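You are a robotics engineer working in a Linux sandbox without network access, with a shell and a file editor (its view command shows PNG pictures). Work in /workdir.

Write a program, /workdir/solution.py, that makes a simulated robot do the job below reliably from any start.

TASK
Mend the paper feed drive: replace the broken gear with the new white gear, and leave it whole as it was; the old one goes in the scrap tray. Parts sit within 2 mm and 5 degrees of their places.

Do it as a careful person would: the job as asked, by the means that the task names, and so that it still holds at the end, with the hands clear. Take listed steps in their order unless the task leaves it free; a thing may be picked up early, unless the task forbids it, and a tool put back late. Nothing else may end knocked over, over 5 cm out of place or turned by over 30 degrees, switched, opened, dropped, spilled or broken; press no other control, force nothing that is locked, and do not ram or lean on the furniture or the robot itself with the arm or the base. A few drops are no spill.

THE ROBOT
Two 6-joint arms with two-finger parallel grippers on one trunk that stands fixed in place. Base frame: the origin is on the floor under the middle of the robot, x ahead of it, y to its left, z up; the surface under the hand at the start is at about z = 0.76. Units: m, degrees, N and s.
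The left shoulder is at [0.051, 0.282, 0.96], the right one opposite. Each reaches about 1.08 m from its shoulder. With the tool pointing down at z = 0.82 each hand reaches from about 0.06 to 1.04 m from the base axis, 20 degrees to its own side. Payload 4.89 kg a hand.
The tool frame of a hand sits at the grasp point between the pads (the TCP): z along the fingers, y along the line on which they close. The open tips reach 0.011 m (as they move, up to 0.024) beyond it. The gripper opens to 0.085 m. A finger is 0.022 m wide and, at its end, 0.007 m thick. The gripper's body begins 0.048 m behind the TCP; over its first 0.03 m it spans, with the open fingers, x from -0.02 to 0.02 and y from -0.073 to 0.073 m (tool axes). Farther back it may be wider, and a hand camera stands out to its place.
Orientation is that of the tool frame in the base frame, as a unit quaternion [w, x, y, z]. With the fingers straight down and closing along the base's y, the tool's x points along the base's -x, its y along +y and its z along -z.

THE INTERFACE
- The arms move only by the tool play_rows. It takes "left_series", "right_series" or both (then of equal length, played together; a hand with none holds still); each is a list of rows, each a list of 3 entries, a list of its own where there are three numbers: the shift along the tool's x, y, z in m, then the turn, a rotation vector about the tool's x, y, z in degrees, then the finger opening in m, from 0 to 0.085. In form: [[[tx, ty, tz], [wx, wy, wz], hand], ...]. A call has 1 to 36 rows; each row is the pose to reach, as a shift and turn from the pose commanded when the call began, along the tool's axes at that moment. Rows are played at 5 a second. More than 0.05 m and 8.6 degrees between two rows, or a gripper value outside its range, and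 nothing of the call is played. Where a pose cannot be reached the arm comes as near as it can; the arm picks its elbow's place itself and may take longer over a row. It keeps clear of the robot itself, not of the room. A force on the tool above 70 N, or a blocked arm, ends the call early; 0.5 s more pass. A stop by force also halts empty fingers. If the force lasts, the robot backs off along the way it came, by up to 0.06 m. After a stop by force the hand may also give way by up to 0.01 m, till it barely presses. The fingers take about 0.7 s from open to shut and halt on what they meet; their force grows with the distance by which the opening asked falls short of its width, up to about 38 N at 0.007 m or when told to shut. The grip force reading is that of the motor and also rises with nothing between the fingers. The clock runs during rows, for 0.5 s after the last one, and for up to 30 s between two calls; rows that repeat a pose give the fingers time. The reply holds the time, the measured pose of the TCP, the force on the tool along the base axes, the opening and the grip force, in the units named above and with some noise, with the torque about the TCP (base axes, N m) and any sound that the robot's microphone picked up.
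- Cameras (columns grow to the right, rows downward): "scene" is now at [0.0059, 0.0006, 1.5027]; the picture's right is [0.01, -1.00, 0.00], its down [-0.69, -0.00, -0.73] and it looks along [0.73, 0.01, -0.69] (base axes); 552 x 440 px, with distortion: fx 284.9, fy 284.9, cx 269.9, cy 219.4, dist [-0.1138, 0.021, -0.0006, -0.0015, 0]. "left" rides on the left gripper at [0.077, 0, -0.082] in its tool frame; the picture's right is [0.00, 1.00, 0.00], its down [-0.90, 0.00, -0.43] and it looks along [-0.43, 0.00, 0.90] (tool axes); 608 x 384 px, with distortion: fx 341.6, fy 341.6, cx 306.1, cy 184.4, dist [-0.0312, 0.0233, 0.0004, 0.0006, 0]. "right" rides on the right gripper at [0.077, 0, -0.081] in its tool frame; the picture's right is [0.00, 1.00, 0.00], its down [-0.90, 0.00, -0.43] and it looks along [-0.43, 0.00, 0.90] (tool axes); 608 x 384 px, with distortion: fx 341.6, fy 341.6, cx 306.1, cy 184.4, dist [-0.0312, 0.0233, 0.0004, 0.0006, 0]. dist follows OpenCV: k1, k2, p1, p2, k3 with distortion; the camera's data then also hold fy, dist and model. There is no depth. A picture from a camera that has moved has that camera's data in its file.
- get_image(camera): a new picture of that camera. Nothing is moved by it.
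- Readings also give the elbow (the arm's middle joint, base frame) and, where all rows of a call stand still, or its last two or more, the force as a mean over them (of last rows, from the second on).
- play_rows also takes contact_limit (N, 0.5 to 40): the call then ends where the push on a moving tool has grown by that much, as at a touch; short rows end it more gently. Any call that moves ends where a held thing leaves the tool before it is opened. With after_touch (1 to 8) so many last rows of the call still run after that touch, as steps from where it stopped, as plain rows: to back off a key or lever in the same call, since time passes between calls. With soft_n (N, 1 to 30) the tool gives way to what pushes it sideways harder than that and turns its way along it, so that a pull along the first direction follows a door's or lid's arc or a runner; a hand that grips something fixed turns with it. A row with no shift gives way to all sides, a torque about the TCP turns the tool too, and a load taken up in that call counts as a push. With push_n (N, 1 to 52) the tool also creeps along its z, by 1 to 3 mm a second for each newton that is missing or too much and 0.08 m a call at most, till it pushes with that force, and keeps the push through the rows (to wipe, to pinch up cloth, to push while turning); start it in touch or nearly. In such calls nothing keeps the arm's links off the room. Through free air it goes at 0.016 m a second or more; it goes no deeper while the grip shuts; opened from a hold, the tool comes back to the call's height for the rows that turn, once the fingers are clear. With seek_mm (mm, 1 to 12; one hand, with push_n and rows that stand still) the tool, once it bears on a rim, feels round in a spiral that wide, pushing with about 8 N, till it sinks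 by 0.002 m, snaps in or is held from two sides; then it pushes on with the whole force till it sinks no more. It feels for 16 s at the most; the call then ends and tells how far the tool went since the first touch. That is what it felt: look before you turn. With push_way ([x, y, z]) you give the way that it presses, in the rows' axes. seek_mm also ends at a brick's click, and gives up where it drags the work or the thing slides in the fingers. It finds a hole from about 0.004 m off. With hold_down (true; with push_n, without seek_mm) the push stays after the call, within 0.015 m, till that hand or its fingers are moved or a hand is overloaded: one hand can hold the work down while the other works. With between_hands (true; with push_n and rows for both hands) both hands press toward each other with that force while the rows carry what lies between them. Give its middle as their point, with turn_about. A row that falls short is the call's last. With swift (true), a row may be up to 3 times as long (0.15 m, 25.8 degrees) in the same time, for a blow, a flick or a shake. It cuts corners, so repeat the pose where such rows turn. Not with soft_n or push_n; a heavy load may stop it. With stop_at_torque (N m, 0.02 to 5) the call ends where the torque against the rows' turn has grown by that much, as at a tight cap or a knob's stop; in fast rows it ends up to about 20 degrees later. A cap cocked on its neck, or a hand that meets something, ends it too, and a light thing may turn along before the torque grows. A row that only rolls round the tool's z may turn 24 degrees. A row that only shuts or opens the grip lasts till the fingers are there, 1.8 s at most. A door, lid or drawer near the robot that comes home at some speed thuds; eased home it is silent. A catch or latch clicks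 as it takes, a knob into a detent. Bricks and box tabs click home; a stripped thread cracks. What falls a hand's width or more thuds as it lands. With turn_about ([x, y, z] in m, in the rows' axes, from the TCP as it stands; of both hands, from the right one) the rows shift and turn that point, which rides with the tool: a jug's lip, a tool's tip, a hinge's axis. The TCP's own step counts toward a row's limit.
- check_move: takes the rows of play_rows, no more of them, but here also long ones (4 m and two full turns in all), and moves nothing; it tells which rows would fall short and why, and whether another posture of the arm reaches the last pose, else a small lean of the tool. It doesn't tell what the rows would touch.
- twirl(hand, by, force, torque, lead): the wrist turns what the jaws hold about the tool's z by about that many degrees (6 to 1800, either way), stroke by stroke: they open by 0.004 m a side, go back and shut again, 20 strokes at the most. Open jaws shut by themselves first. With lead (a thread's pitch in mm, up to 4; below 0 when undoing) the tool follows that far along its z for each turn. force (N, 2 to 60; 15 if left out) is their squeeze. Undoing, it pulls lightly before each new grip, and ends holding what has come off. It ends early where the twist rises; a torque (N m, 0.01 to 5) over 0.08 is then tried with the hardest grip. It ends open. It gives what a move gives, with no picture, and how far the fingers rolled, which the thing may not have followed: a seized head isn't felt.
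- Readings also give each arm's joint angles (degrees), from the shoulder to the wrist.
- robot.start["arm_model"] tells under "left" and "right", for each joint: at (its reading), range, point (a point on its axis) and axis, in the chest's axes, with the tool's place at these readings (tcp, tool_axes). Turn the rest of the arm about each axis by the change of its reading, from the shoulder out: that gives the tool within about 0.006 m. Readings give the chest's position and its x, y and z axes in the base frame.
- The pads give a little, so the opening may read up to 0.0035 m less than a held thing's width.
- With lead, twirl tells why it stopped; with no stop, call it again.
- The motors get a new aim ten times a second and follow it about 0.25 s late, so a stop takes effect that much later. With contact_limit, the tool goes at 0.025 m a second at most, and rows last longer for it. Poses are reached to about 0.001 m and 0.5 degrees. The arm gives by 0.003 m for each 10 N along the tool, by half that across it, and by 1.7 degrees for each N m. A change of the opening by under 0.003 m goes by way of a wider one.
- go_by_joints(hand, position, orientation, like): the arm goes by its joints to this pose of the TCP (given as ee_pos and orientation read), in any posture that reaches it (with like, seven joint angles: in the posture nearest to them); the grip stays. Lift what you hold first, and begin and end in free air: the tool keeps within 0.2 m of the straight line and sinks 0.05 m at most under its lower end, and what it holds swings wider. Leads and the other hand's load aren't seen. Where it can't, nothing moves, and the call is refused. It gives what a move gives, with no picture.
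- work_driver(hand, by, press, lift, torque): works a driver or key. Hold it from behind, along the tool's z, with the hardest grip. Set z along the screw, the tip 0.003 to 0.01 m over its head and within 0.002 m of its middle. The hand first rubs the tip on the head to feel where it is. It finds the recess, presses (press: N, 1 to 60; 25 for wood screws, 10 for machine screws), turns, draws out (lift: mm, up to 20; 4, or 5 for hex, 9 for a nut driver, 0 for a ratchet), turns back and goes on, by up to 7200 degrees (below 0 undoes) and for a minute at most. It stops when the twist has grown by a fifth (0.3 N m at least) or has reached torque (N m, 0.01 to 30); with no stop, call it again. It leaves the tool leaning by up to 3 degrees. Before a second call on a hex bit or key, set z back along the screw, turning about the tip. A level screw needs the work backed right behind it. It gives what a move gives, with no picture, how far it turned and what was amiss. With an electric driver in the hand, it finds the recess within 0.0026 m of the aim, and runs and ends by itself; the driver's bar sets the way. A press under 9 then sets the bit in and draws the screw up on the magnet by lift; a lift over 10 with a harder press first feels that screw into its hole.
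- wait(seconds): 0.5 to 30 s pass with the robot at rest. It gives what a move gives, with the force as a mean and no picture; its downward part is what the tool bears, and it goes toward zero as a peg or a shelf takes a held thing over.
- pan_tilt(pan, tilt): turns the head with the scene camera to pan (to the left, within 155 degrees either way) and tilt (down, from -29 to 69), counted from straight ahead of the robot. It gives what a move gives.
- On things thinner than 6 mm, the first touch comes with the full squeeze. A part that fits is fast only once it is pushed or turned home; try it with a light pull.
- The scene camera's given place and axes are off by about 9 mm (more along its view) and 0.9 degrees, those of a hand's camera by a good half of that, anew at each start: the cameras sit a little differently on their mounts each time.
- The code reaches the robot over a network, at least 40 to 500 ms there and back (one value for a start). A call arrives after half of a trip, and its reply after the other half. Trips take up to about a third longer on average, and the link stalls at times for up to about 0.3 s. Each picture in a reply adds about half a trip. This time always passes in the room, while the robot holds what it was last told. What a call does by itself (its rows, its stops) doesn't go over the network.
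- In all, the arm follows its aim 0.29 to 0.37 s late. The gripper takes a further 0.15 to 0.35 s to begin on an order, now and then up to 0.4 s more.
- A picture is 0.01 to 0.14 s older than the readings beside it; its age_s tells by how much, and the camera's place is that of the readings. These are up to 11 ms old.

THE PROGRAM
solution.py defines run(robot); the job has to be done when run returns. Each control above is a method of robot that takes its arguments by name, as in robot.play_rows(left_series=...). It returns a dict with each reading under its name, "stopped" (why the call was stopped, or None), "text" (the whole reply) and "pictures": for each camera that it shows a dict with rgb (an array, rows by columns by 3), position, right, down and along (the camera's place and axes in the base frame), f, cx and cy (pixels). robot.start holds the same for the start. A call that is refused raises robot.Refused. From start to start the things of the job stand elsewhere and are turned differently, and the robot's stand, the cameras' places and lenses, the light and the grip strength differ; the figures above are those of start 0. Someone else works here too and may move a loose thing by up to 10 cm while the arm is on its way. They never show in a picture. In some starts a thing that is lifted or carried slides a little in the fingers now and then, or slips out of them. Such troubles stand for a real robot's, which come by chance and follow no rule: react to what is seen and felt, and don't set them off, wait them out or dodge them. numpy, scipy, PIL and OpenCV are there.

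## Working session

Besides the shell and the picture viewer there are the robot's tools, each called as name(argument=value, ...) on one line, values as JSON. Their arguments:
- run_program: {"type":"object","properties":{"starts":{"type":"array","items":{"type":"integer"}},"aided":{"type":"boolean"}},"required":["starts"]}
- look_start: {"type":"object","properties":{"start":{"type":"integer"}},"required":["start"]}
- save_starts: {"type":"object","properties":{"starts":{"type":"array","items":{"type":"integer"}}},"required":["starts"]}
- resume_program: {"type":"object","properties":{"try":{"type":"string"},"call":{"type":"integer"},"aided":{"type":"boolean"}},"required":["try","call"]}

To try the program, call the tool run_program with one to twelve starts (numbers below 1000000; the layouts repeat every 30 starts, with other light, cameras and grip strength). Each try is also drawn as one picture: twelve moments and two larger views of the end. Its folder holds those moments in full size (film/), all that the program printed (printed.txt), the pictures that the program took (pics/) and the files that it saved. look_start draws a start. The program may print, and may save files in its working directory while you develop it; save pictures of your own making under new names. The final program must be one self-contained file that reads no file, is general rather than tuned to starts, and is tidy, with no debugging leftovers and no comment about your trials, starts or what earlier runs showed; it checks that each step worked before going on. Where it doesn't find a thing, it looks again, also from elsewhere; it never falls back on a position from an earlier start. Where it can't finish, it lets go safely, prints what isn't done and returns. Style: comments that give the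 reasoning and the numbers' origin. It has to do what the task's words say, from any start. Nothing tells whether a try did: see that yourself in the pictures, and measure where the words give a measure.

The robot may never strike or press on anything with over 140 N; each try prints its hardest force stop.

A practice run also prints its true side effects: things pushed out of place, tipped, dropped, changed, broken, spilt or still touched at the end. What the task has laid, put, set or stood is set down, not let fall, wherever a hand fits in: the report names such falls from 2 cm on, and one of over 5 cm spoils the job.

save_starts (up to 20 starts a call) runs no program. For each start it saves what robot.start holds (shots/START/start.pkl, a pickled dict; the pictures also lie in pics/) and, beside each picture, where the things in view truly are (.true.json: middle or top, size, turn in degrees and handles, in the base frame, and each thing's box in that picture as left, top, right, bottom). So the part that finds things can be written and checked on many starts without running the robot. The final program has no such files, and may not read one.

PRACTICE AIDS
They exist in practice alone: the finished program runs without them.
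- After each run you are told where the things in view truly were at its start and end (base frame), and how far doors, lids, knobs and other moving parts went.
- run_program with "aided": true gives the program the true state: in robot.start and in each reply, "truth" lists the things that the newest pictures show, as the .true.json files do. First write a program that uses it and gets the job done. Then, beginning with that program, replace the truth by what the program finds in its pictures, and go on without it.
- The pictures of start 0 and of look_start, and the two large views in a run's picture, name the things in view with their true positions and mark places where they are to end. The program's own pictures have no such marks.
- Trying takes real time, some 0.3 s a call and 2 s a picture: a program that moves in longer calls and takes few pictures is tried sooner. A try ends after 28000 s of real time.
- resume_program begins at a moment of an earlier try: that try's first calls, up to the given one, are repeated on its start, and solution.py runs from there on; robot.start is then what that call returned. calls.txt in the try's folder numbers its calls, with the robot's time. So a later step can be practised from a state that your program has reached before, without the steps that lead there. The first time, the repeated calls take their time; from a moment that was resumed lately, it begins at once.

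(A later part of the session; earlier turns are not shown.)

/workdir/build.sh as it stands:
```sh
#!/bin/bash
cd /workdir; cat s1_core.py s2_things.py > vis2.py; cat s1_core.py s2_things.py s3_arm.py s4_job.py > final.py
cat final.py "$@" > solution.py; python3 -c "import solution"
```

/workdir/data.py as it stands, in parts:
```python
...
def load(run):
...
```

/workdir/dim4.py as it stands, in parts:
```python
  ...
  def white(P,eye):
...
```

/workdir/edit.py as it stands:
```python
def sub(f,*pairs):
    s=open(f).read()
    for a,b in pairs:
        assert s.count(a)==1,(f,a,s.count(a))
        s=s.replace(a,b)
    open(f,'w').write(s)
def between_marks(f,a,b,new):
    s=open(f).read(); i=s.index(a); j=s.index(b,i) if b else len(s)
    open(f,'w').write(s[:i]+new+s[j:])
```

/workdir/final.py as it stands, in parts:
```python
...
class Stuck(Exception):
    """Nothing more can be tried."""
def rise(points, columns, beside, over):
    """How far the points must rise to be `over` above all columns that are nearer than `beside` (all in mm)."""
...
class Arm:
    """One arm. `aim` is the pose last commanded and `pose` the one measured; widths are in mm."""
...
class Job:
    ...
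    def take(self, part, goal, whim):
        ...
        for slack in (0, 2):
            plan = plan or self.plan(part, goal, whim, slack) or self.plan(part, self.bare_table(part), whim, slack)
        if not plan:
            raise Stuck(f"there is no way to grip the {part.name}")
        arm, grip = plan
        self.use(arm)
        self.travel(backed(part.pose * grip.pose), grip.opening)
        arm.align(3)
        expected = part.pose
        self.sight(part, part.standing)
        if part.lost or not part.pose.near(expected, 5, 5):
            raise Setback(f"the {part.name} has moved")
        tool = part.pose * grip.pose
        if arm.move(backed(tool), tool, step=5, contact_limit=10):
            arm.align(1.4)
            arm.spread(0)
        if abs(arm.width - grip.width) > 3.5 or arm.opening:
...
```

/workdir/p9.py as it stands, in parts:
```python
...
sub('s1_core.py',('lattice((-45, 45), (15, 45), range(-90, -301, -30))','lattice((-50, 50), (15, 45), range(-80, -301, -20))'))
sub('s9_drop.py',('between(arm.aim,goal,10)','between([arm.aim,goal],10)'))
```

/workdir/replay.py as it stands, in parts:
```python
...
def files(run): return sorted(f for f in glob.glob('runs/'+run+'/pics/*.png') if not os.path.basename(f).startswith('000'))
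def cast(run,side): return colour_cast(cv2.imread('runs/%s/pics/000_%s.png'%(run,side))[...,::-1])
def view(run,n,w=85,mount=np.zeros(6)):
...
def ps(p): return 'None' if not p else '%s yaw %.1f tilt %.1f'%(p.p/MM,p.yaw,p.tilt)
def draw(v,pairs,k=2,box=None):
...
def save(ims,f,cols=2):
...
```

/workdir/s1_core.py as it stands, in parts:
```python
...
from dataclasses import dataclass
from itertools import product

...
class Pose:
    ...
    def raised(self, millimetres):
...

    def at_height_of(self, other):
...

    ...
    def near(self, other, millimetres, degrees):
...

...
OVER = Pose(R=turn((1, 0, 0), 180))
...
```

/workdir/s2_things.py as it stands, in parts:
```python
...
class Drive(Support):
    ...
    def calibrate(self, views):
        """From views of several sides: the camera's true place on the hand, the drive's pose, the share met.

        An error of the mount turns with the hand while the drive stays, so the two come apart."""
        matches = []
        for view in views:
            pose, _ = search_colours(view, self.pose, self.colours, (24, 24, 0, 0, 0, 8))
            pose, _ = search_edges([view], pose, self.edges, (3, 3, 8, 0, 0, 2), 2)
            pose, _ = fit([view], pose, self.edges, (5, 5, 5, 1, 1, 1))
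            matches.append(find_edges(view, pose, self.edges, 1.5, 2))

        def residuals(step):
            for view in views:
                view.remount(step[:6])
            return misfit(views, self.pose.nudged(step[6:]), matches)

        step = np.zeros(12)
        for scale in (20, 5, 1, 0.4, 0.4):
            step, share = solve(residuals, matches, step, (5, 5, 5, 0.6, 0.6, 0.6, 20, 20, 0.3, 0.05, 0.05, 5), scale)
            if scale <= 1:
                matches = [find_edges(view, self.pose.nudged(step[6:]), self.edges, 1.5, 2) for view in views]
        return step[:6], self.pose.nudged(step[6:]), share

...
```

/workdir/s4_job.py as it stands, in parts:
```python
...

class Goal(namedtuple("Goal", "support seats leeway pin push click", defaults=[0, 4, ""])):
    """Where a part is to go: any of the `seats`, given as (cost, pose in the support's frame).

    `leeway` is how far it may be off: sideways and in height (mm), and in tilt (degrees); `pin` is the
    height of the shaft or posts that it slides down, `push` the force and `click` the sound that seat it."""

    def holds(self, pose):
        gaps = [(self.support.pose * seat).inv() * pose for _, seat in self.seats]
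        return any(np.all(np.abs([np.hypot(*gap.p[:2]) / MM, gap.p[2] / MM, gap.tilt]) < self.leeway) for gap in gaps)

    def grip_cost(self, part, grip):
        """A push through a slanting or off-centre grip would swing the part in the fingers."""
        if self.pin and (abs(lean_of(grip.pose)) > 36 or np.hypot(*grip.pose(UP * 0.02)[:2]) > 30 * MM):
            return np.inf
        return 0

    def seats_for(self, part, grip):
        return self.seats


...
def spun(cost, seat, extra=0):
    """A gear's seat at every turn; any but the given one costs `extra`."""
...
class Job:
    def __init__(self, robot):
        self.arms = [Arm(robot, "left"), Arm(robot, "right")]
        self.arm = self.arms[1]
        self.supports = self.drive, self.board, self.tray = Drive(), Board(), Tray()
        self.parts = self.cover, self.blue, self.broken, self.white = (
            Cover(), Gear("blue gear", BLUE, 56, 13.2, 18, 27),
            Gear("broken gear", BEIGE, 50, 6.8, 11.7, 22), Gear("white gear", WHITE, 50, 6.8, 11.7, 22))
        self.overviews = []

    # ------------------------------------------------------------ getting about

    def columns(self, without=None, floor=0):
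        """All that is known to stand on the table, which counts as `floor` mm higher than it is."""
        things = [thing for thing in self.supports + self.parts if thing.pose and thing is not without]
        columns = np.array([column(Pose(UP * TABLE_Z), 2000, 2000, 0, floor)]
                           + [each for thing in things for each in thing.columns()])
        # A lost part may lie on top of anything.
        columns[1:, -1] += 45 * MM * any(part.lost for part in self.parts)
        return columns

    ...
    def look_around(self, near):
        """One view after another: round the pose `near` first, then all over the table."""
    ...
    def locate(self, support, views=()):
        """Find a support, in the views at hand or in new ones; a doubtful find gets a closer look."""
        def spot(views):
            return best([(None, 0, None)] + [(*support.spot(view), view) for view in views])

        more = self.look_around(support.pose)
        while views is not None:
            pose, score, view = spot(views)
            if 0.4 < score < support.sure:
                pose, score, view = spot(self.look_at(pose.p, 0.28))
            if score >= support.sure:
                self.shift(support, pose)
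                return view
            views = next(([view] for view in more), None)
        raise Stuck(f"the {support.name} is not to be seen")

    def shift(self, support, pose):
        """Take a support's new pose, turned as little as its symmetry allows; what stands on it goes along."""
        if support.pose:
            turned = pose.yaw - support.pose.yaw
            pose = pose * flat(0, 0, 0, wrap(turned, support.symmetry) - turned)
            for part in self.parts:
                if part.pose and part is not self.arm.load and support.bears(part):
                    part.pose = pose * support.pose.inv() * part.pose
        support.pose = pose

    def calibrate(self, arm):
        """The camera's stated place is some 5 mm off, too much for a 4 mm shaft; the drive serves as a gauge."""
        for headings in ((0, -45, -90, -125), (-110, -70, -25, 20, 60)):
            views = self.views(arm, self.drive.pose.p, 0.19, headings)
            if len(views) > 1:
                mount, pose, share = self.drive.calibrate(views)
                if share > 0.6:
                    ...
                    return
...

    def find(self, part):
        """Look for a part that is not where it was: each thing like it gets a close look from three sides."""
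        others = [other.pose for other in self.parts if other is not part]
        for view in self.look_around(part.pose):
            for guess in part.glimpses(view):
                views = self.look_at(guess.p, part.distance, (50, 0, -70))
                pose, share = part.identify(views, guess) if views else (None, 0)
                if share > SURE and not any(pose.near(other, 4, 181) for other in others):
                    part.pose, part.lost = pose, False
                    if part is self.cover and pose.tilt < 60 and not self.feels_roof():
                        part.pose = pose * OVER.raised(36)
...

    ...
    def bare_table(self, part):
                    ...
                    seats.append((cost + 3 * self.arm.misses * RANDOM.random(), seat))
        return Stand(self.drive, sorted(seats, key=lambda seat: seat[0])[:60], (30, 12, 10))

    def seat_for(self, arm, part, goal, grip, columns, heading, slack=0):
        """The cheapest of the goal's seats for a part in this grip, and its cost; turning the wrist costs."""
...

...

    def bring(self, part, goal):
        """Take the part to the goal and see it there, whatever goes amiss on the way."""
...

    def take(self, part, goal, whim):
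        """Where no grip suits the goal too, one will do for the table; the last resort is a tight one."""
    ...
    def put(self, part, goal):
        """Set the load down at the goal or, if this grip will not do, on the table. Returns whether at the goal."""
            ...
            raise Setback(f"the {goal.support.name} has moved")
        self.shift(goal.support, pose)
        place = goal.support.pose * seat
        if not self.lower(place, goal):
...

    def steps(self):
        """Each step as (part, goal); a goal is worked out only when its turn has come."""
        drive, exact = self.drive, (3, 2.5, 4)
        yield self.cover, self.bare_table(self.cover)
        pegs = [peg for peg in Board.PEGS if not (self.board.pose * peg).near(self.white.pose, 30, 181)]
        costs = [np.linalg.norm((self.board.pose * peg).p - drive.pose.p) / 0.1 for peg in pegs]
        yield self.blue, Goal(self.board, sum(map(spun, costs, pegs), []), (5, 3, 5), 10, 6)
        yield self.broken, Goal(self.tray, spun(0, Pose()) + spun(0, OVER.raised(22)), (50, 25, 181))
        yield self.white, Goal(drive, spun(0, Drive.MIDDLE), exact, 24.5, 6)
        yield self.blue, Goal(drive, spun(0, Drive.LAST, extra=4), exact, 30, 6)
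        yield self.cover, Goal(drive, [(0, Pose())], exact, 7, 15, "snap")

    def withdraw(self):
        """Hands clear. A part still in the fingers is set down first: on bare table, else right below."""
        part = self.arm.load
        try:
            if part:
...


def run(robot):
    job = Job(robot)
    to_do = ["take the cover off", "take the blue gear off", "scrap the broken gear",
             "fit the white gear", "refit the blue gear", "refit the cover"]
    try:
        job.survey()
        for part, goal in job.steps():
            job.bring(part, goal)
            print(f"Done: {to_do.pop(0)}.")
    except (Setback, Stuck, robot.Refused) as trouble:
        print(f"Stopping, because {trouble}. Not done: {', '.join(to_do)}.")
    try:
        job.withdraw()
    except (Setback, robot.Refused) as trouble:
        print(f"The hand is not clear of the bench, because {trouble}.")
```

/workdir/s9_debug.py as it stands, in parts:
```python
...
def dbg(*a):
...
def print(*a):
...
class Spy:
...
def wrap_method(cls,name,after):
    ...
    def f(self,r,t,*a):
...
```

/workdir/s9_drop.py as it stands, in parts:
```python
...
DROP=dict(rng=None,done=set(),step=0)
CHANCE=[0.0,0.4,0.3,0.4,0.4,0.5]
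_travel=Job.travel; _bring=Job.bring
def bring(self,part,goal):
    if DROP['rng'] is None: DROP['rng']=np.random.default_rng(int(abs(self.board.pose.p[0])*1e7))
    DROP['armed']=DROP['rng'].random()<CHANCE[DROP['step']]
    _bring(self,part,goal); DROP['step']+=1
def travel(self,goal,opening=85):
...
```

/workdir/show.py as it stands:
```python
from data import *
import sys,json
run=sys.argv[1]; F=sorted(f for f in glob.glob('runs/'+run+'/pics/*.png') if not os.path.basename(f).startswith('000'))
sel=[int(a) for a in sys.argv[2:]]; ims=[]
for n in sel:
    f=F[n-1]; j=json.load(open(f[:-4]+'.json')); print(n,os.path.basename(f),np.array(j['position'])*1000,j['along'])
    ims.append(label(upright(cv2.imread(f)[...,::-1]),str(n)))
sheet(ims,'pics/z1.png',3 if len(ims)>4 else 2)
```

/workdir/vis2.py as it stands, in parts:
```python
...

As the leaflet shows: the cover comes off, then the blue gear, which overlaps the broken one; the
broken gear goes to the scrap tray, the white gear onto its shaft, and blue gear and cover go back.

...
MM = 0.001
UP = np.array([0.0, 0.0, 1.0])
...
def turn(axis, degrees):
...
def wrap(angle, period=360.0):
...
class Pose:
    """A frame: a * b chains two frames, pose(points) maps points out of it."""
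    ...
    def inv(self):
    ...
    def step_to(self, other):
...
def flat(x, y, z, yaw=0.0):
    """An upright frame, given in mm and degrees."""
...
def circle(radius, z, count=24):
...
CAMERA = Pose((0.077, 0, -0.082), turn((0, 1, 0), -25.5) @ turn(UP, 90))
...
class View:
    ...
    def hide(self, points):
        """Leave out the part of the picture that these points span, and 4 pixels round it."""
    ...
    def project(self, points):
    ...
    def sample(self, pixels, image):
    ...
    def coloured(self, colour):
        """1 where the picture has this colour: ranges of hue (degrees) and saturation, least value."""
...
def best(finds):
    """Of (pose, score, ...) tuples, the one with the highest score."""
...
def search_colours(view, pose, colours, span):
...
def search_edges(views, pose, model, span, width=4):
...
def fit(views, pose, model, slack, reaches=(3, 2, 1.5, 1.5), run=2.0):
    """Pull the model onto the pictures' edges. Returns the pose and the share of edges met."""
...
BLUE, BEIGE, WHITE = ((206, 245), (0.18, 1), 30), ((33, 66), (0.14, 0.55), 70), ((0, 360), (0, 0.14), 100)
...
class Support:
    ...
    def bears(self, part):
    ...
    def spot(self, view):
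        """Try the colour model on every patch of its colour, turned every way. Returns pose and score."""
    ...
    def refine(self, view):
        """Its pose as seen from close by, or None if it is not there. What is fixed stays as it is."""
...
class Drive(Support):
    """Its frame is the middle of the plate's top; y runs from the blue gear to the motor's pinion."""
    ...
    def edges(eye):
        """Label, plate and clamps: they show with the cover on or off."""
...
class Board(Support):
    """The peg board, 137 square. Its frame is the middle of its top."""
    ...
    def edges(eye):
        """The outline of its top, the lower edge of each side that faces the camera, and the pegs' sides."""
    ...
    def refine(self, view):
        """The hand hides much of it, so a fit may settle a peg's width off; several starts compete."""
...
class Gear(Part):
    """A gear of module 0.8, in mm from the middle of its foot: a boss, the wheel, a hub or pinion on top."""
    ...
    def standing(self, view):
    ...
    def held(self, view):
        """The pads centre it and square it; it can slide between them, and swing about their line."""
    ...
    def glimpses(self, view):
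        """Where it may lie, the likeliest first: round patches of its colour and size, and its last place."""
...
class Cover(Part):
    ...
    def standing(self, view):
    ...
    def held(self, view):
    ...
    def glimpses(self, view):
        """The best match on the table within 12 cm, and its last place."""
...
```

View /workdir/pics/z1.png

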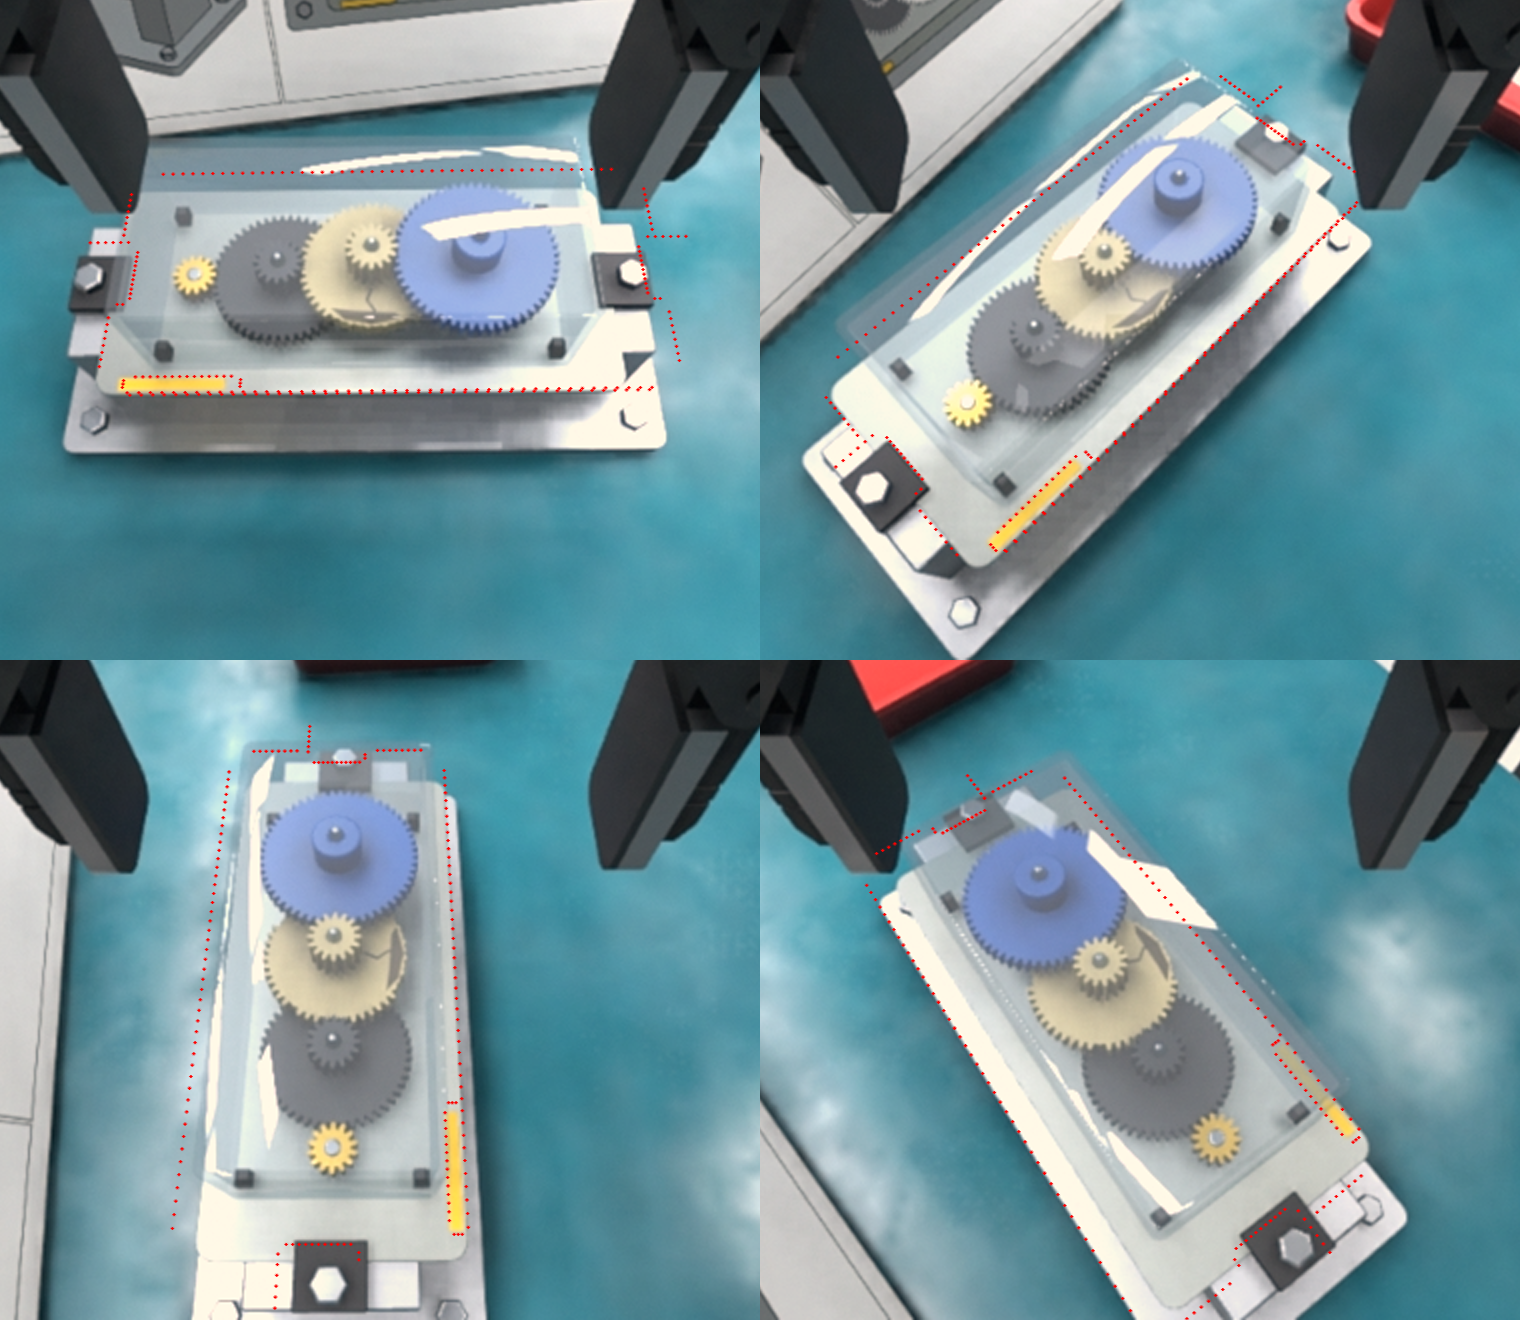

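```bash
cd /workdir && cat > t_20.py <<'EOF'
from replay import *
run='027_start20'; d=Drive()
d.pose=best([d.spot(view(run,n)) for n in (1,2)])[0]
for n in range(3,12):
    v=view(run,n)
    a,s1=search_colours(v,d.pose,d.colours,(24,24,24,0,0,8)); b,s2=search_edges([v],a,d.edges,(4,4,10,0,0,2),2); c,s3=fit([v],b,d.edges,(5,5,5,1,1,1))
    print('  ',ps(a),'%.2f'%s1,ps(b),'%.2f'%s2,ps(c),'%.2f'%s3)
EOF
python3 t_20.py; grep -h CAL runs/02[2-6]*/debug.txt | sed 's/\[/ /g; s/\]/ /g' | awk '{print $3,$4,$5,$6,$7,$8,$(NF-1)}' | python3 -c "
import sys,numpy as np
a=np.loadtxt(sys.stdin); print(len(a)); print(a.std(0).round(2),np.abs(a).max(0),a[:,-1].min(), np.sort(a[:,-1])[:10])"
```

```text
   [739.1  73.3 784.5] yaw 0.9 tilt 0.0 0.87 [738.5  73.1 784.3] yaw 0.6 tilt 0.0 0.42 [738.1  72.8 784.9] yaw 0.4 tilt 0.5 0.85
   [740.5  73.0 786.4] yaw 0.1 tilt 0.0 0.86 [741.2  72.6 784.2] yaw 0.5 tilt 0.0 0.42 [741.0  72.5 784.8] yaw 0.4 tilt 0.2 0.95
   [742.5  70.6 785.9] yaw 0.3 tilt 0.0 0.90 [742.5  70.6 783.6] yaw 0.3 tilt 0.0 0.34 [742.6  70.5 785.0] yaw 0.4 tilt 0.6 0.89
   [743.7  69.3 785.9] yaw 1.3 tilt 0.0 0.82 [743.2  68.5 785.2] yaw 0.5 tilt 0.0 0.38 [743.1  68.3 786.0] yaw 0.4 tilt 1.0 0.89
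   [742.4  70.4 787.2] yaw -0.2 tilt 0.0 0.83 [742.9  69.6 784.8] yaw 0.5 tilt 0.0 0.34 [742.8  69.3 785.9] yaw 0.4 tilt 1.1 0.99
   [741.5  71.6 784.9] yaw -0.4 tilt 0.0 0.89 [742.3  71.9 784.4] yaw 0.4 tilt 0.0 0.39 [742.1  71.8 785.2] yaw 0.5 tilt 0.6 0.91
   [740.2  73.6 785.1] yaw 0.8 tilt 0.0 0.83 [740.2  73.1 784.0] yaw 0.4 tilt 0.0 0.41 [739.7  72.9 784.8] yaw 0.3 tilt 0.3 0.92
   [737.4  72.8 786.1] yaw 0.8 tilt 0.0 0.86 [737.7  72.1 784.4] yaw 0.6 tilt 0.0 0.45 [737.2  72.1 784.9] yaw 0.4 tilt 0.4 0.88
   [736.0  70.8 785.1] yaw 0.6 tilt 0.0 0.88 [736.0  69.9 784.5] yaw 0.6 tilt 0.0 0.42 [735.9  70.2 784.8] yaw 0.4 tilt 0.4 0.89
87
[3.01 3.46 5.97 0.26 0.26 0.17 0.06] [ 7.5   7.   15.1   0.8   0.8   0.9   0.91] 0.6 [0.6  0.66 0.68 0.69 0.69 0.69 0.7  0.71 0.72 0.73]
```

```bash
cd /workdir && cat > p10.py <<'EOF'
from edit import *
sub('s2_things.py',
('''self.colours, (24, 24, 0, 0, 0, 8))
            pose, _ = search_edges([view], pose, self.edges, (3, 3, 8, 0, 0, 2), 2)''','''self.colours, (28, 28, 28, 0, 0, 8))
            pose, _ = search_edges([view], pose, self.edges, (4, 4, 8, 0, 0, 2), 2)'''),
('(5, 5, 5, 0.6, 0.6, 0.6, 20, 20, 0.3, 0.05, 0.05, 5)','(5, 5, 9, 0.6, 0.6, 0.6, 20, 20, 0.3, 0.05, 0.05, 5)'))
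EOF
python3 p10.py; ./build.sh s9_debug.py; cat > t_cal2.py <<'EOF'
from replay import *
import sys,re,time
runs=sorted(os.path.basename(r) for r in glob.glob('runs/02[2-7]_*'))
for run in runs[int(sys.argv[1])::2]:
    fs=files(run)[:12]; J=[json.load(open(f[:-4]+'.json')) for f in fs]
    d=Drive(); d.pose=best([d.spot(view(run,n)) for n in (1,2)])[0]; out=[]
    for side in ('left','right'):
        ns=[i+1 for i,f in enumerate(fs) if side in f and J[i]['position'][2]<1.05]
        if side=='left': ns=[n for n in ns if n<=6 and all('left' in f for f in fs[:n])]
        else: ns=[n for n in ns if 930<J[n-1]['position'][2]*1000 and abs(np.linalg.norm(np.array(J[n-1]['position'])-d.pose.p)-.19)<.03][:4]
        if len(ns)<2: out.append('-'); continue
        t=time.time(); m,p,s=d.calibrate([view(run,n) for n in ns]); d.pose=p
        e=wrap(p.p[:2]/MM-(740,20),50)
        out.append('%d z%5.1f e %s yaw %4.1f s %.2f %.0fs'%(len(ns),m[2],e,p.yaw,s,time.time()-t))
    print(run,*out,sep=' | ',flush=True)
EOF
(python3 t_cal2.py 0 > c0.txt & python3 t_cal2.py 1 > c1.txt; wait); cat c0.txt c1.txt | sort | cut -c5-
```

```text
start35 | 4 z  0.9 e [ 0.4 -1.3] yaw -0.1 s 0.70 2s | 4 z  4.7 e [-0.5 -0.1] yaw  0.4 s 0.75 2s
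start36 | 4 z -1.6 e [ 0.6 -0.3] yaw  0.2 s 0.82 2s | 4 z -4.3 e [-0.4 -0.4] yaw  0.3 s 0.75 2s
start37 | 4 z -7.9 e [-0.1 -0.8] yaw -0.3 s 0.82 2s | 3 z -1.2 e [-1.0 -0.1] yaw -0.5 s 0.74 2s
start38 | 4 z -5.1 e [-0.2  0.7] yaw  0.1 s 0.79 2s | 4 z -9.1 e [ 0.4 -0.3] yaw -0.3 s 0.83 2s
start39 | 4 z  4.9 e [-0.1 -1.2] yaw  0.2 s 0.83 2s | 4 z -2.8 e [-0.6 -0.2] yaw -0.2 s 0.79 2s
start40 | 4 z  2.2 e [ 0.6 -1.1] yaw -0.1 s 0.81 2s | 4 z -2.9 e [-0.1 -0.8] yaw  0.1 s 0.81 2s
start41 | 4 z-12.0 e [-0.5 -0.2] yaw  0.6 s 0.86 2s | 4 z  0.8 e [0.3 0.1] yaw -0.3 s 0.78 2s
start42 | 3 z  2.7 e [-0.9  0.3] yaw  0.1 s 0.80 2s | 4 z  7.4 e [0.0 0.6] yaw -0.3 s 0.80 2s
start43 | 4 z  2.7 e [-0.0 -1.1] yaw -0.5 s 0.81 2s | 4 z 11.3 e [-0.9  0.3] yaw  0.1 s 0.76 2s
start44 | - | -
start45 | 4 z -0.5 e [-0.5 -0.1] yaw -0.0 s 0.89 2s | 4 z -2.8 e [0.4 0.0] yaw  0.1 s 0.77 2s
start46 | 4 z -8.5 e [-0.6 -0.2] yaw -0.1 s 0.89 2s | 4 z -1.8 e [-0.1  0.3] yaw  0.1 s 0.76 2s
start0 | 4 z  1.8 e [-0.0 -0.9] yaw -0.0 s 0.83 2s | 4 z 12.6 e [-0.8 -0.4] yaw -0.0 s 0.74 2s
start1 | 4 z  5.3 e [-0.9 -0.1] yaw  0.6 s 0.81 2s | 4 z-10.6 e [0.2 0.3] yaw -0.4 s 0.78 2s
start2 | 3 z -3.7 e [-0.0 -1.0] yaw  0.1 s 0.82 2s | 4 z 11.9 e [-0.3 -0.2] yaw  0.3 s 0.84 2s
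start39 | 4 z  4.8 e [-0.1 -1.2] yaw  0.2 s 0.78 2s | 4 z -2.6 e [-0.4  0.0] yaw -0.2 s 0.81 2s
start43 | 4 z  2.3 e [-0.0 -1.0] yaw -0.5 s 0.78 2s | 3 z 11.3 e [-0.8  0.2] yaw  0.1 s 0.75 2s
start44 | 3 z -2.2 e [-0.1 -0.7] yaw -0.0 s 0.69 2s | 4 z -2.3 e [-0.5  0.1] yaw -0.1 s 0.75 2s
start60 | 4 z -4.5 e [-0.7 -0.4] yaw  0.1 s 0.84 2s | 4 z -8.9 e [-0.1  0.6] yaw -0.3 s 0.82 2s
start61 | 4 z  7.1 e [ 1.0 -0.1] yaw -0.2 s 0.77 2s | 4 z -1.1 e [ 0.2 -0.6] yaw -0.4 s 0.88 2s
start62 | 3 z  7.8 e [ 0.8 -0.1] yaw -0.5 s 0.75 2s | 4 z -0.3 e [ 0.1 -0.3] yaw -0.1 s 0.86 2s
start63 | 4 z -6.6 e [0.3 0.1] yaw -0.2 s 0.85 2s | 4 z  0.1 e [-0.1 -0.6] yaw -0.1 s 0.79 2s
start64 | 4 z  4.1 e [-0.2 -0.1] yaw  0.4 s 0.82 2s | 4 z -5.8 e [0.2 0.4] yaw -0.3 s 0.82 2s
start65 | 4 z -1.8 e [-0.2  0.2] yaw -0.3 s 0.76 2s | 4 z  3.0 e [0.5 0.5] yaw  0.2 s 0.69 2s
start66 | 4 z -1.0 e [-0.3 -0.4] yaw -0.6 s 0.91 2s | 4 z  5.0 e [-0.4  0.3] yaw  0.1 s 0.80 2s
start67 | 4 z  4.5 e [-0.1 -1.0] yaw -0.0 s 0.73 3s | 3 z  6.3 e [-0.7  0.3] yaw  0.0 s 0.70 2s
start68 | 4 z -9.6 e [ 0.2 -0.1] yaw  0.3 s 0.85 2s | 4 z  4.2 e [ 0.5 -0.9] yaw -0.1 s 0.77 2s
start69 | 4 z -9.3 e [0.5 0.2] yaw  0.3 s 0.74 2s | 4 z  1.2 e [ 0.4 -0.3] yaw -0.0 s 0.77 2s
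start70 | 4 z  3.1 e [-0.5  0.2] yaw -0.3 s 0.88 2s | 4 z -1.8 e [0.0 0.7] yaw -0.2 s 0.76 2s
start71 | 4 z  8.3 e [ 0.8 -0.7] yaw  0.1 s 0.81 2s | 4 z  1.4 e [-0.1 -0.5] yaw -0.1 s 0.81 2s
start72 | 3 z-17.1 e [ 0.4 -0.7] yaw -0.0 s 0.83 2s | 4 z-11.3 e [-0.3 -0.9] yaw  0.3 s 0.80 2s
start73 | 4 z  0.6 e [-0.2 -0.7] yaw -0.0 s 0.78 2s | 3 z -0.9 e [-0.2  0.5] yaw -0.2 s 0.74 2s
start74 | 3 z -4.7 e [-0.3  0.1] yaw  0.2 s 0.71 2s | 4 z  2.9 e [ 0.4 -0.0] yaw  0.1 s 0.81 2s
start75 | 4 z  0.3 e [ 0.4 -1.1] yaw -0.4 s 0.86 2s | 4 z -3.2 e [-0.4 -0.1] yaw  0.2 s 0.83 2s
start76 | 4 z -3.0 e [-0.2  0.7] yaw  0.2 s 0.91 2s | 4 z  7.6 e [0.8 0.3] yaw -0.6 s 0.88 2s
start77 | 3 z -1.0 e [-0.3  0.8] yaw  0.3 s 0.81 2s | 4 z -8.2 e [ 0.6 -0.2] yaw  0.7 s 0.89 2s
start78 | 3 z -4.4 e [-0.2  0.3] yaw  0.4 s 0.85 2s | 4 z  3.5 e [1.1 0.1] yaw  0.4 s 0.79 2s
start79 | 4 z -1.2 e [0.0 0.3] yaw  0.3 s 0.72 2s | 4 z-12.3 e [ 0.4 -0.0] yaw -0.1 s 0.84 2s
start90 | 4 z-15.4 e [ 0.2 -0.3] yaw  0.1 s 0.75 2s | 4 z -4.9 e [0.5 0.4] yaw  0.1 s 0.81 2s
start91 | 4 z -3.2 e [-0.1 -0.2] yaw -0.5 s 0.85 2s | 4 z  0.5 e [0.6 0.2] yaw -0.1 s 0.89 2s
start92 | 4 z  3.3 e [0.3 0.5] yaw  0.1 s 0.81 2s | 4 z -0.0 e [ 0.8 -0.4] yaw  0.2 s 0.86 2s
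start93 | 4 z -6.8 e [-0.0  0.1] yaw -0.0 s 0.83 2s | 4 z -0.8 e [ 0.2 -0.3] yaw -0.0 s 0.81 2s
start94 | 3 z -1.7 e [-0.0 -0.8] yaw  0.2 s 0.86 2s | 4 z  6.2 e [-0.3  0.2] yaw -0.1 s 0.73 2s
start95 | 4 z -2.4 e [-0.0  0.4] yaw -0.1 s 0.80 2s | 4 z -0.3 e [ 0.4 -0.3] yaw -0.0 s 0.78 2s
start20 | 4 z-14.7 e [-0.7 -0.7] yaw  0.4 s 0.85 2s | -
start21 | 4 z  3.2 e [-0.3  0.2] yaw -0.1 s 0.81 2s | 4 z -8.5 e [ 0.2 -0.5] yaw -0.1 s 0.80 2s
start22 | 4 z -8.2 e [-0.2 -0.7] yaw -0.1 s 0.82 2s | 4 z -5.8 e [-0.1  0.4] yaw -0.1 s 0.77 2s
start23 | 3 z -5.7 e [ 0.3 -0.6] yaw -0.6 s 0.68 2s | 4 z  5.9 e [-0.4 -1.0] yaw  0.5 s 0.81 2s
start24 | 4 z-11.4 e [-0.2 -0.2] yaw -0.3 s 0.91 2s | 4 z  1.9 e [0.1 0.7] yaw  0.0 s 0.81 2s
start25 | 4 z -0.0 e [-0.7 -0.6] yaw  0.5 s 0.80 2s | 4 z-14.6 e [-0.1  0.2] yaw -0.3 s 0.76 2s
start26 | 4 z -3.1 e [-0.1  0.1] yaw -0.2 s 0.83 2s | 4 z -1.8 e [ 0.3 -0.1] yaw -0.1 s 0.78 2s
start27 | 3 z  0.8 e [0.2 0.9] yaw -0.2 s 0.80 2s | 4 z  6.5 e [1.0 0.1] yaw  0.2 s 0.78 2s
start28 | 4 z -5.3 e [0.3 0.6] yaw -0.1 s 0.73 2s | 4 z -3.3 e [0.7 0.2] yaw -0.6 s 0.73 2s
start29 | 3 z -7.1 e [-0.5  0.4] yaw  0.4 s 0.87 2s | 4 z -4.0 e [0.7 0.1] yaw  0.4 s 0.81 2s
```

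```bash
cd /workdir && cat > t_26.py <<'EOF'
from replay import *
run='027_start26'; d=Drive(); b=Board()
d.pose=best([d.spot(view(run,n)) for n in (1,2)])[0]
m,p,s=d.calibrate([view(run,n) for n in (3,4,5,6)]); d.pose=p
b.pose=best([b.spot(view(run,n,85,m)) for n in (1,2)])[0]; print('board',ps(b.pose))
for n,f in enumerate(files(run),1):
    if n>10: j=json.load(open(f[:-4]+'.json')); print(n,f[-13:],np.array(j['position'])*1000,np.round(j['along'],2).tolist())
g=Gear("blue gear", BLUE, 56, 13.2, 18, 27); w=Gear("white gear", WHITE, 50, 6.8, 11.7, 22); w.pose=flat(768,211,766)
ims=[]
v=view(run,14,57,m); g.pose=d.pose*Drive.LAST; p,s=g.standing(v); print('stand',ps(p),s); g.pose=p
tool0=v.stated*CAMERA.inv()
for n in (15,16,17):
    v=view(run,n,44,m); tool=v.stated*CAMERA.inv(); print(n,'tool',ps(tool))
    if n==15: rel=tool0.inv()*Pose(g.pose.p+UP*0.044,g.pose.R)
    g.pose=tool*rel; p,s=g.held(v); print('  expected',ps(g.pose),'held',ps(p),s,g.pose.step_to(p)); rel=tool.inv()*p
    im=[(p(g.edges(p.inv()(v.camera.p))[:,:3]),(255,0,0))]
    v.hide(p(g.outline)); v.hide(w.pose(w.outline)); r=b.refine(v); print('  board',ps(r), r and [(r*k).p[:2]/MM for k in b.PEGS])
    if r: im.append((r(b.edges(r.inv()(v.camera.p))[:,:3]),(0,255,0)))
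    ims.append(draw(v,im,2,(50,0,450,384)))
save(ims[:2],'pics/z1.png')
EOF
python3 t_26.py
```

```text
board [808.8 251.4 766.0] yaw 1.5 tilt 0.0
11 031_right.png [841.6 -57.6 952.7] [0.0, 0.43, -0.9]
12 039_right.png [720.6 -57.3 911.7] [0.0, 0.43, -0.9]
13 045_right.png [720.9 -57.1 911.6] [0.0, 0.43, -0.9]
14 /050_left.png [837.6  65.2 951.8] [-0.0, -0.43, -0.9]
15 /059_left.png [844.6 292.5 913.0] [0.01, -0.43, -0.9]
16 /064_left.png [840.8 291.7 883.0] [0.01, -0.43, -0.9]
17 /068_left.png [841.5 310.1 908.9] [0.02, -0.58, -0.81]
18 /071_left.png [ 651.3  252.1 1084.6] [0.42, -0.0, -0.91]
19 /073_left.png [681.5 213.2 909.1] [0.58, -0.02, -0.82]
20 /081_left.png [675.2 216.6 879.8] [0.59, -0.04, -0.81]
21 /085_left.png [764.1 504.4 904.3] [-0.01, -0.58, -0.82]
22 /091_left.png [764.7 512.4 903.9] [-0.0, -0.58, -0.82]
23 /093_left.png [763.4 488.0 906.4] [0.0, -0.44, -0.9]
24 /100_left.png [777.8 285.4 917.0] [-0.03, -0.43, -0.9]
25 /108_left.png [772.2 290.3 877.8] [-0.0, -0.43, -0.9]
26 /111_left.png [776.1 287.9 910.6] [-0.01, -0.44, -0.9]
27 /118_left.png [776.0 281.9 873.2] [-0.01, -0.41, -0.91]
stand [839.9 -12.4 803.0] yaw -0.2 tilt 0.0 0.8125
15 tool [846.8 215.6 830.9] yaw 91.5 tilt 179.8
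  expected [849.6 214.5 808.6] yaw 1.2 tilt 0.5 held [847.4 215.3 809.9] yaw 1.2 tilt 0.6 0.8469387755102041 [-2.2  0.8  1.4  0.3 -0.2  0.0]
  board [804.6 251.8 766.0] yaw 1.4 tilt 0.0 [array([841.8, 290.8]), array([843.6, 214.6]), array([765.6, 288.9]), array([767.4, 212.7])]
16 tool [843.1 214.7 801.1] yaw 91.4 tilt 179.7
  expected [843.7 214.2 780.1] yaw 1.2 tilt 0.7 held [843.6 215.3 769.0] yaw 1.2 tilt 10.2 0.8785046728971962 [ -0.3   1.1 -11.1  10.3   0.4  -0.0]
  board [804.1 248.7 766.0] yaw 1.3 tilt 0.0 [array([841.4, 287.6]), array([843.1, 211.4]), array([765.2, 285.9]), array([766.9, 209.7])]
17 tool [843.9 219.7 842.0] yaw 91.4 tilt 169.7
  expected [844.5 214.6 810.3] yaw 1.2 tilt 0.2 held [844.5 214.1 809.9] yaw 1.2 tilt 0.4 0.8558139534883721 [ 0.0 -0.5 -0.4 -0.3 -0.0 -0.0]
  board None None
```

```bash
cd /workdir && cat > t_26.py <<'EOF'
from replay import *
run='027_start26'; d=Drive(); b=Board()
d.pose=best([d.spot(view(run,n)) for n in (1,2)])[0]
m,p,s=d.calibrate([view(run,n) for n in (3,4,5,6)]); d.pose=p
for n in (1,2,7,18):
    v=view(run,n,85,m); p,s=b.spot(v); print(n,ps(p),s)
    if p:
        w=v.coloured(WHITE); print([((p*k).p[:2]/MM,float(v.sample(v.project((p*k)(circle(12,12))),w).sum())) for k in b.PEGS])
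        print(v.sample(v.project(flat(768,211,766)(circle(12,12,4))),v.hsv).round(2).tolist(), cast(run,'left').tolist())
EOF
python3 t_26.py;  python3 show.py 027_start26 18 19 20 21 24 25 >/dev/null
```

```text
1 [806.5 248.0 766.0] yaw 91.2 tilt 0.0 0.9050572474963002
[(array([767.6, 285.2]), 0.0), (array([843.8, 286.9]), 0.0), (array([769.2, 209.1]), 24.0), (array([845.4, 210.7]), 0.0)]
[[30.110000610351562, 0.05000000074505806, 215.9199981689453], [30.200000762939453, 0.05000000074505806, 201.0500030517578], [29.190000534057617, 0.05000000074505806, 216.22999572753906], [26.829999923706055, 0.05000000074505806, 214.74000549316406]] [0.9721518754959106, 1.0025509595870972, 1.025943398475647]
2 [808.8 251.4 766.0] yaw 1.5 tilt 0.0 0.9496213709217037
[(array([845.9, 290.5]), 0.0), (array([847.9, 214.3]), 0.0), (array([769.7, 288.6]), 0.0), (array([771.7, 212.4]), 24.0)]
[[29.989999771118164, 0.05000000074505806, 204.6999969482422], [28.149999618530273, 0.05000000074505806, 195.77000427246094], [29.940000534057617, 0.05000000074505806, 220.19000244140625], [29.850000381469727, 0.05000000074505806, 219.16000366210938]] [0.9721518754959106, 1.0025509595870972, 1.025943398475647]
7 None 0.0
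18 [730.7 239.2 766.0] yaw 12.2 tilt 0.0 0.9268578383602143
[(array([759.9, 284.5]), 0.0), (array([776.0, 210.0]), 17.224609375), (array([685.4, 268.5]), 0.0), (array([701.5, 194.0]), 0.0)]
[[31.450000762939453, 0.05999999865889549, 191.14999389648438], [31.739999771118164, 0.05999999865889549, 170.6300048828125], [28.709999084472656, 0.07000000029802322, 201.41000366210938], [23.760000228881836, 0.2199999988079071, 149.3300018310547]] [0.9721518754959106, 1.0025509595870972, 1.025943398475647]
```

View /workdir/pics/z1.png

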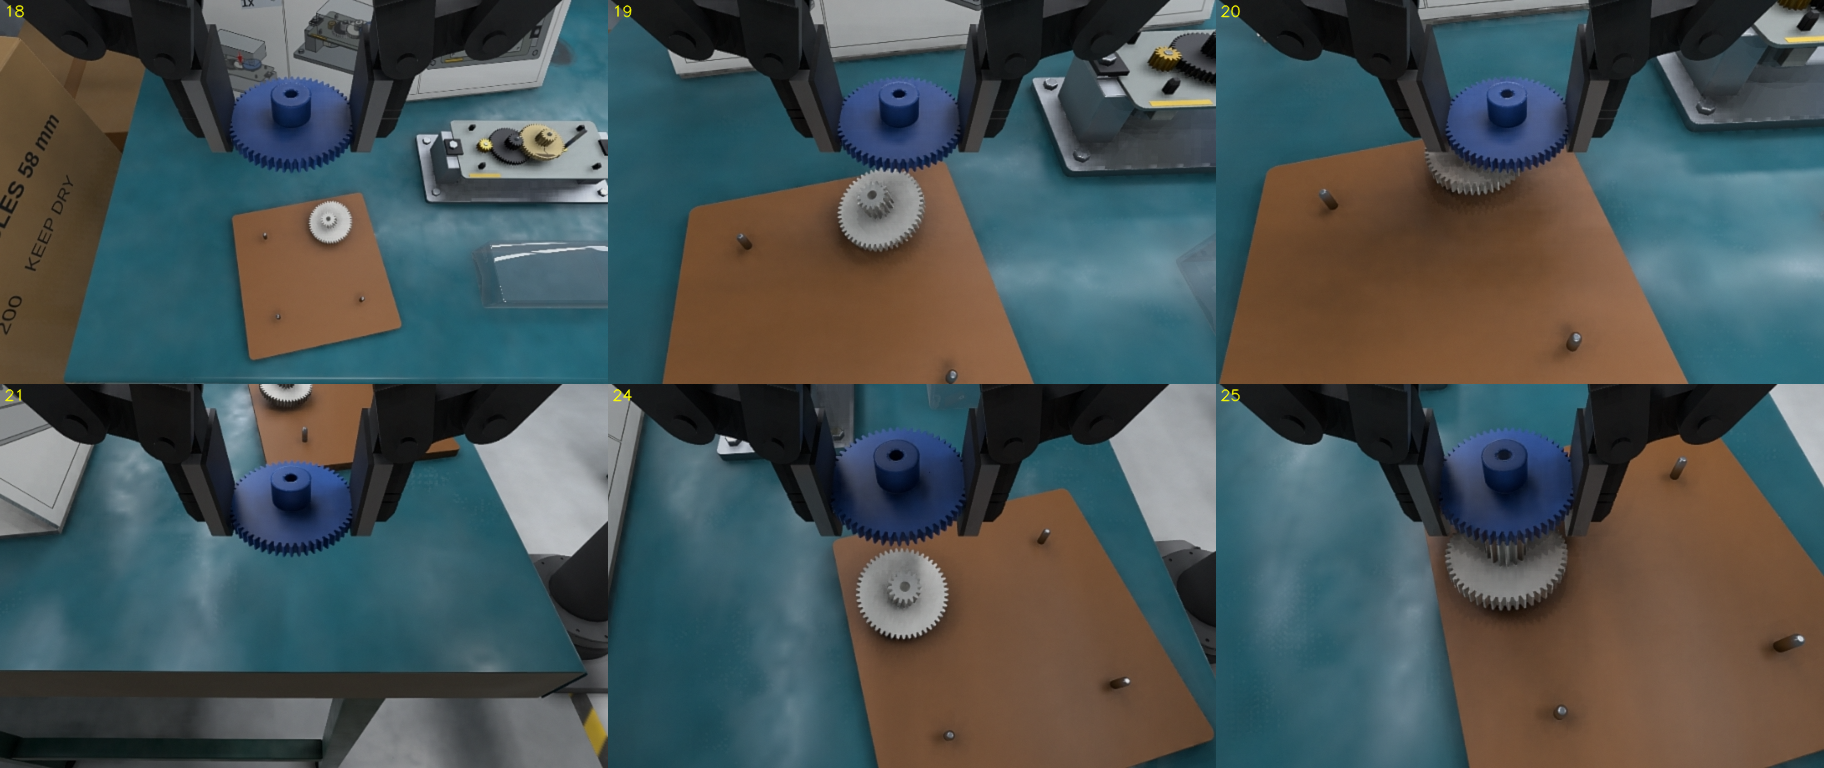

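```bash
cd /workdir && cat > p11.py <<'EOF'
from edit import *
sub('s4_job.py',
('''        self.overviews = []

''','''        self.part, self.overviews = self.cover, []  # the part being worked on; the first views of the table

'''),
('''        # A lost part may lie on top of anything.
        columns[1:, -1] += 45 * MM * any(part.lost for part in self.parts)
''','''        # A dropped part may lie on top of anything.
        columns[1:, -1] += 45 * MM * self.part.lost
'''),
('''                self.shift(support, pose)
                return view''','''                self.shift(support, pose, view)
                return view'''),
('''        self.shift(goal.support, pose)
''','''        self.shift(goal.support, pose, view)
'''),
('''        others = [other.pose for other in self.parts if other is not part]
        for view in self.look_around(part.pose):
''','''        for view in self.look_around(part.pose):
            for support in (self.board, self.tray):
                pose, score = support.spot(view)
                if score >= support.sure:
                    self.shift(support, pose, view)
            others = [other.pose for other in self.parts if other is not part and not other.lost]
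'''),
('''    def seat_for(self, arm''','''    def lies_free(self, part):
        """Is its plan clear of all else on the table?"""
        return not rise(part.pose(part.outline) * (1, 1, 0), self.columns(part)[1:], 5, 0)

    def free_peg(self, part):
        """The goal of a peg near the drive. The gear needs 47 mm to the next part, the fingers like 70."""
        seats = []
        for peg in Board.PEGS:
            place = self.board.pose(peg.p)
            room = min(np.hypot(*(other.pose.p - place)[:2]) for other in self.parts if other is not part) / MM
            if room > 47:
                seats += spun(np.linalg.norm(place - self.drive.pose.p) / 0.1 + max(0, 70 - room), peg)
        return Goal(self.board, seats, (5, 3, 5), 10, 6, aside=True)

    def scrap(self, part):
        """The goal of lying in the tray, either way up."""
        return Goal(self.tray, spun(0, Pose()) + spun(0, OVER.raised(part.height)), (50, 25, 181))

    def home(self, part):
        """The goal of a part's seat in the drive. The blue gear is best turned as it was."""
        exact = 3, 2.5, 4
        return {self.white: Goal(self.drive, spun(0, Drive.MIDDLE), exact, 24.5, 6),
                self.blue: Goal(self.drive, spun(0, Drive.LAST, extra=4), exact, 30, 6),
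                self.cover: Goal(self.drive, [(0, Pose())], exact, 7, 15, "snap")}[part]

    def seat_for(self, arm'''),
('[:60], (30, 12, 10))','[:60], (30, 12, 10), aside=True)'),
('"support seats leeway pin push click", defaults=[0, 4, ""]','"support seats leeway pin push click aside", defaults=[0, 4, "", False]'),
('''the sound that seat it."""''','''the sound that seat it.
    `aside` marks a place that only keeps the part out of the way: a free spot on the table does as well."""'''),
)
between_marks('s4_job.py','    def shift(self','    def calibrate(','''    def shift(self, support, pose, view=None):
        """Take a support's new pose, turned as little as its symmetry allows; what stands on it goes along.

        A step too big for a measuring error means that someone has moved it, with or without its parts."""
        if support.pose:
            turned = pose.yaw - support.pose.yaw
            pose = pose * flat(0, 0, 0, wrap(turned, support.symmetry) - turned)
            for part in self.parts:
                if part.pose and part is not self.arm.load and support.bears(part):
                    if support is self.drive or pose.near(support.pose, 12, 8):
                        part.pose = pose * support.pose.inv() * part.pose
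                    else:
                        part.pose, part.lost = (part.glimpses(view) + [part.pose])[0].at_height_of(part.pose), True
        support.pose = pose

''')
between_marks('s4_job.py','    def bring(self','    def take(','''    def bring(self, part, aim, set_down=False):
        """Take the part to the goal that `aim` works out and see it there, whatever goes amiss on the way."""
        self.part = part
        for attempt in range(20):
            try:
                if part.lost:
                    self.find(part)
                goal = aim(part)
                if not self.arm.load:
                    if (set_down and goal.holds(part.pose)) or (goal.aside and self.lies_free(part)):
                        return
                    set_down = False
                    self.take(part, goal, whim=attempt // 2)
                set_down = self.put(part, goal)
            except Setback as setback:
                print(f"Going on from a fresh look: {setback}.")
            except Stuck:
                if part.lost or self.arm.load or goal.click or not goal.holds(part.pose):
                    raise
                return  # It fell where it was to go, and cannot be gripped again.
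        raise Stuck(f"the {part.name} would not go to its place")

''')
between_marks('s4_job.py','    def steps(self','    def withdraw(','''    def steps(self):
        return [("find the things", self.survey),
                ("take the cover off", partial(self.bring, self.cover, self.bare_table)),
                ("take the blue gear off", partial(self.bring, self.blue, self.free_peg)),
                ("scrap the broken gear", partial(self.bring, self.broken, self.scrap)),
                ("fit the white gear", partial(self.bring, self.white, self.home)),
                ("refit the blue gear", partial(self.bring, self.blue, self.home)),
                ("refit the cover", partial(self.bring, self.cover, self.home)),
                ("check the scrap tray", self.check_tray)]

    def check_tray(self):
        """The tray is loose: if someone has moved it meanwhile, the broken gear may not be in it any more."""
        self.locate(self.tray)
        self.bring(self.broken, self.scrap, set_down=True)

''')
between_marks('s4_job.py','def run(robot)','    try:\n        job.withdraw()','''def run(robot):
    job = Job(robot)
    to_do = job.steps()
    try:
        while to_do:
            name, step = to_do[0]
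            step()
            print(f"Done: {name}.")
            del to_do[0]
    except (Setback, Stuck, robot.Refused) as trouble:
        print(f"Stopping, because {trouble}. Not done: {', '.join(name for name, _ in to_do)}.")
''')
sub('s1_core.py',('from itertools import product','from functools import partial\nfrom itertools import product'))
sub('s9_drop.py',('def bring(self,part,goal):','def bring(self,part,goal,**k):'),("_bring(self,part,goal);","_bring(self,part,goal,**k);"),('0.4,0.5]','0.4,0.5,0]'))
EOF
python3 p11.py && ./build.sh s9_debug.py && grep -n 'set_down' s4_job.py
```

```text
311:    def bring(self, part, aim, set_down=False):
320:                    if (set_down and goal.holds(part.pose)) or (goal.aside and self.lies_free(part)):
322:                    set_down = False
324:                set_down = self.put(part, goal)
473:        self.bring(self.broken, self.scrap, set_down=True)
```

```bash
cd /workdir && cat > s9_move.py <<'EOF'

# simulated moves: the beliefs about board and tray are put off, the snap goes unheard
_survey=Job.survey
def survey(self):
    _survey(self); rng=np.random.default_rng(int(abs(self.board.pose.p[0])*1e7))
    for s in (self.board,self.tray):
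        a=rng.uniform(0,6.28); d=rng.uniform(25,90); new=Pose(s.pose.p+np.array([np.cos(a),np.sin(a),0])*d*MM,s.pose.R@turn(UP,rng.uniform(-15,15)))
        if s is self.board: self.white.pose=new*s.pose.inv()*self.white.pose
        s.pose=new; dbg('## MOVED',s.name,ps(new))
Job.survey=survey
_playx=Arm.play
def playx(self,*a,**k):
    r=_playx(self,*a,**k); self.heard=''; return r
Arm.play=playx
wrap_method(Job,'holds_fast',lambda s,r,t:dbg('## holds_fast',r))
EOF
./build.sh s9_debug.py
```

```text
(no output)
```

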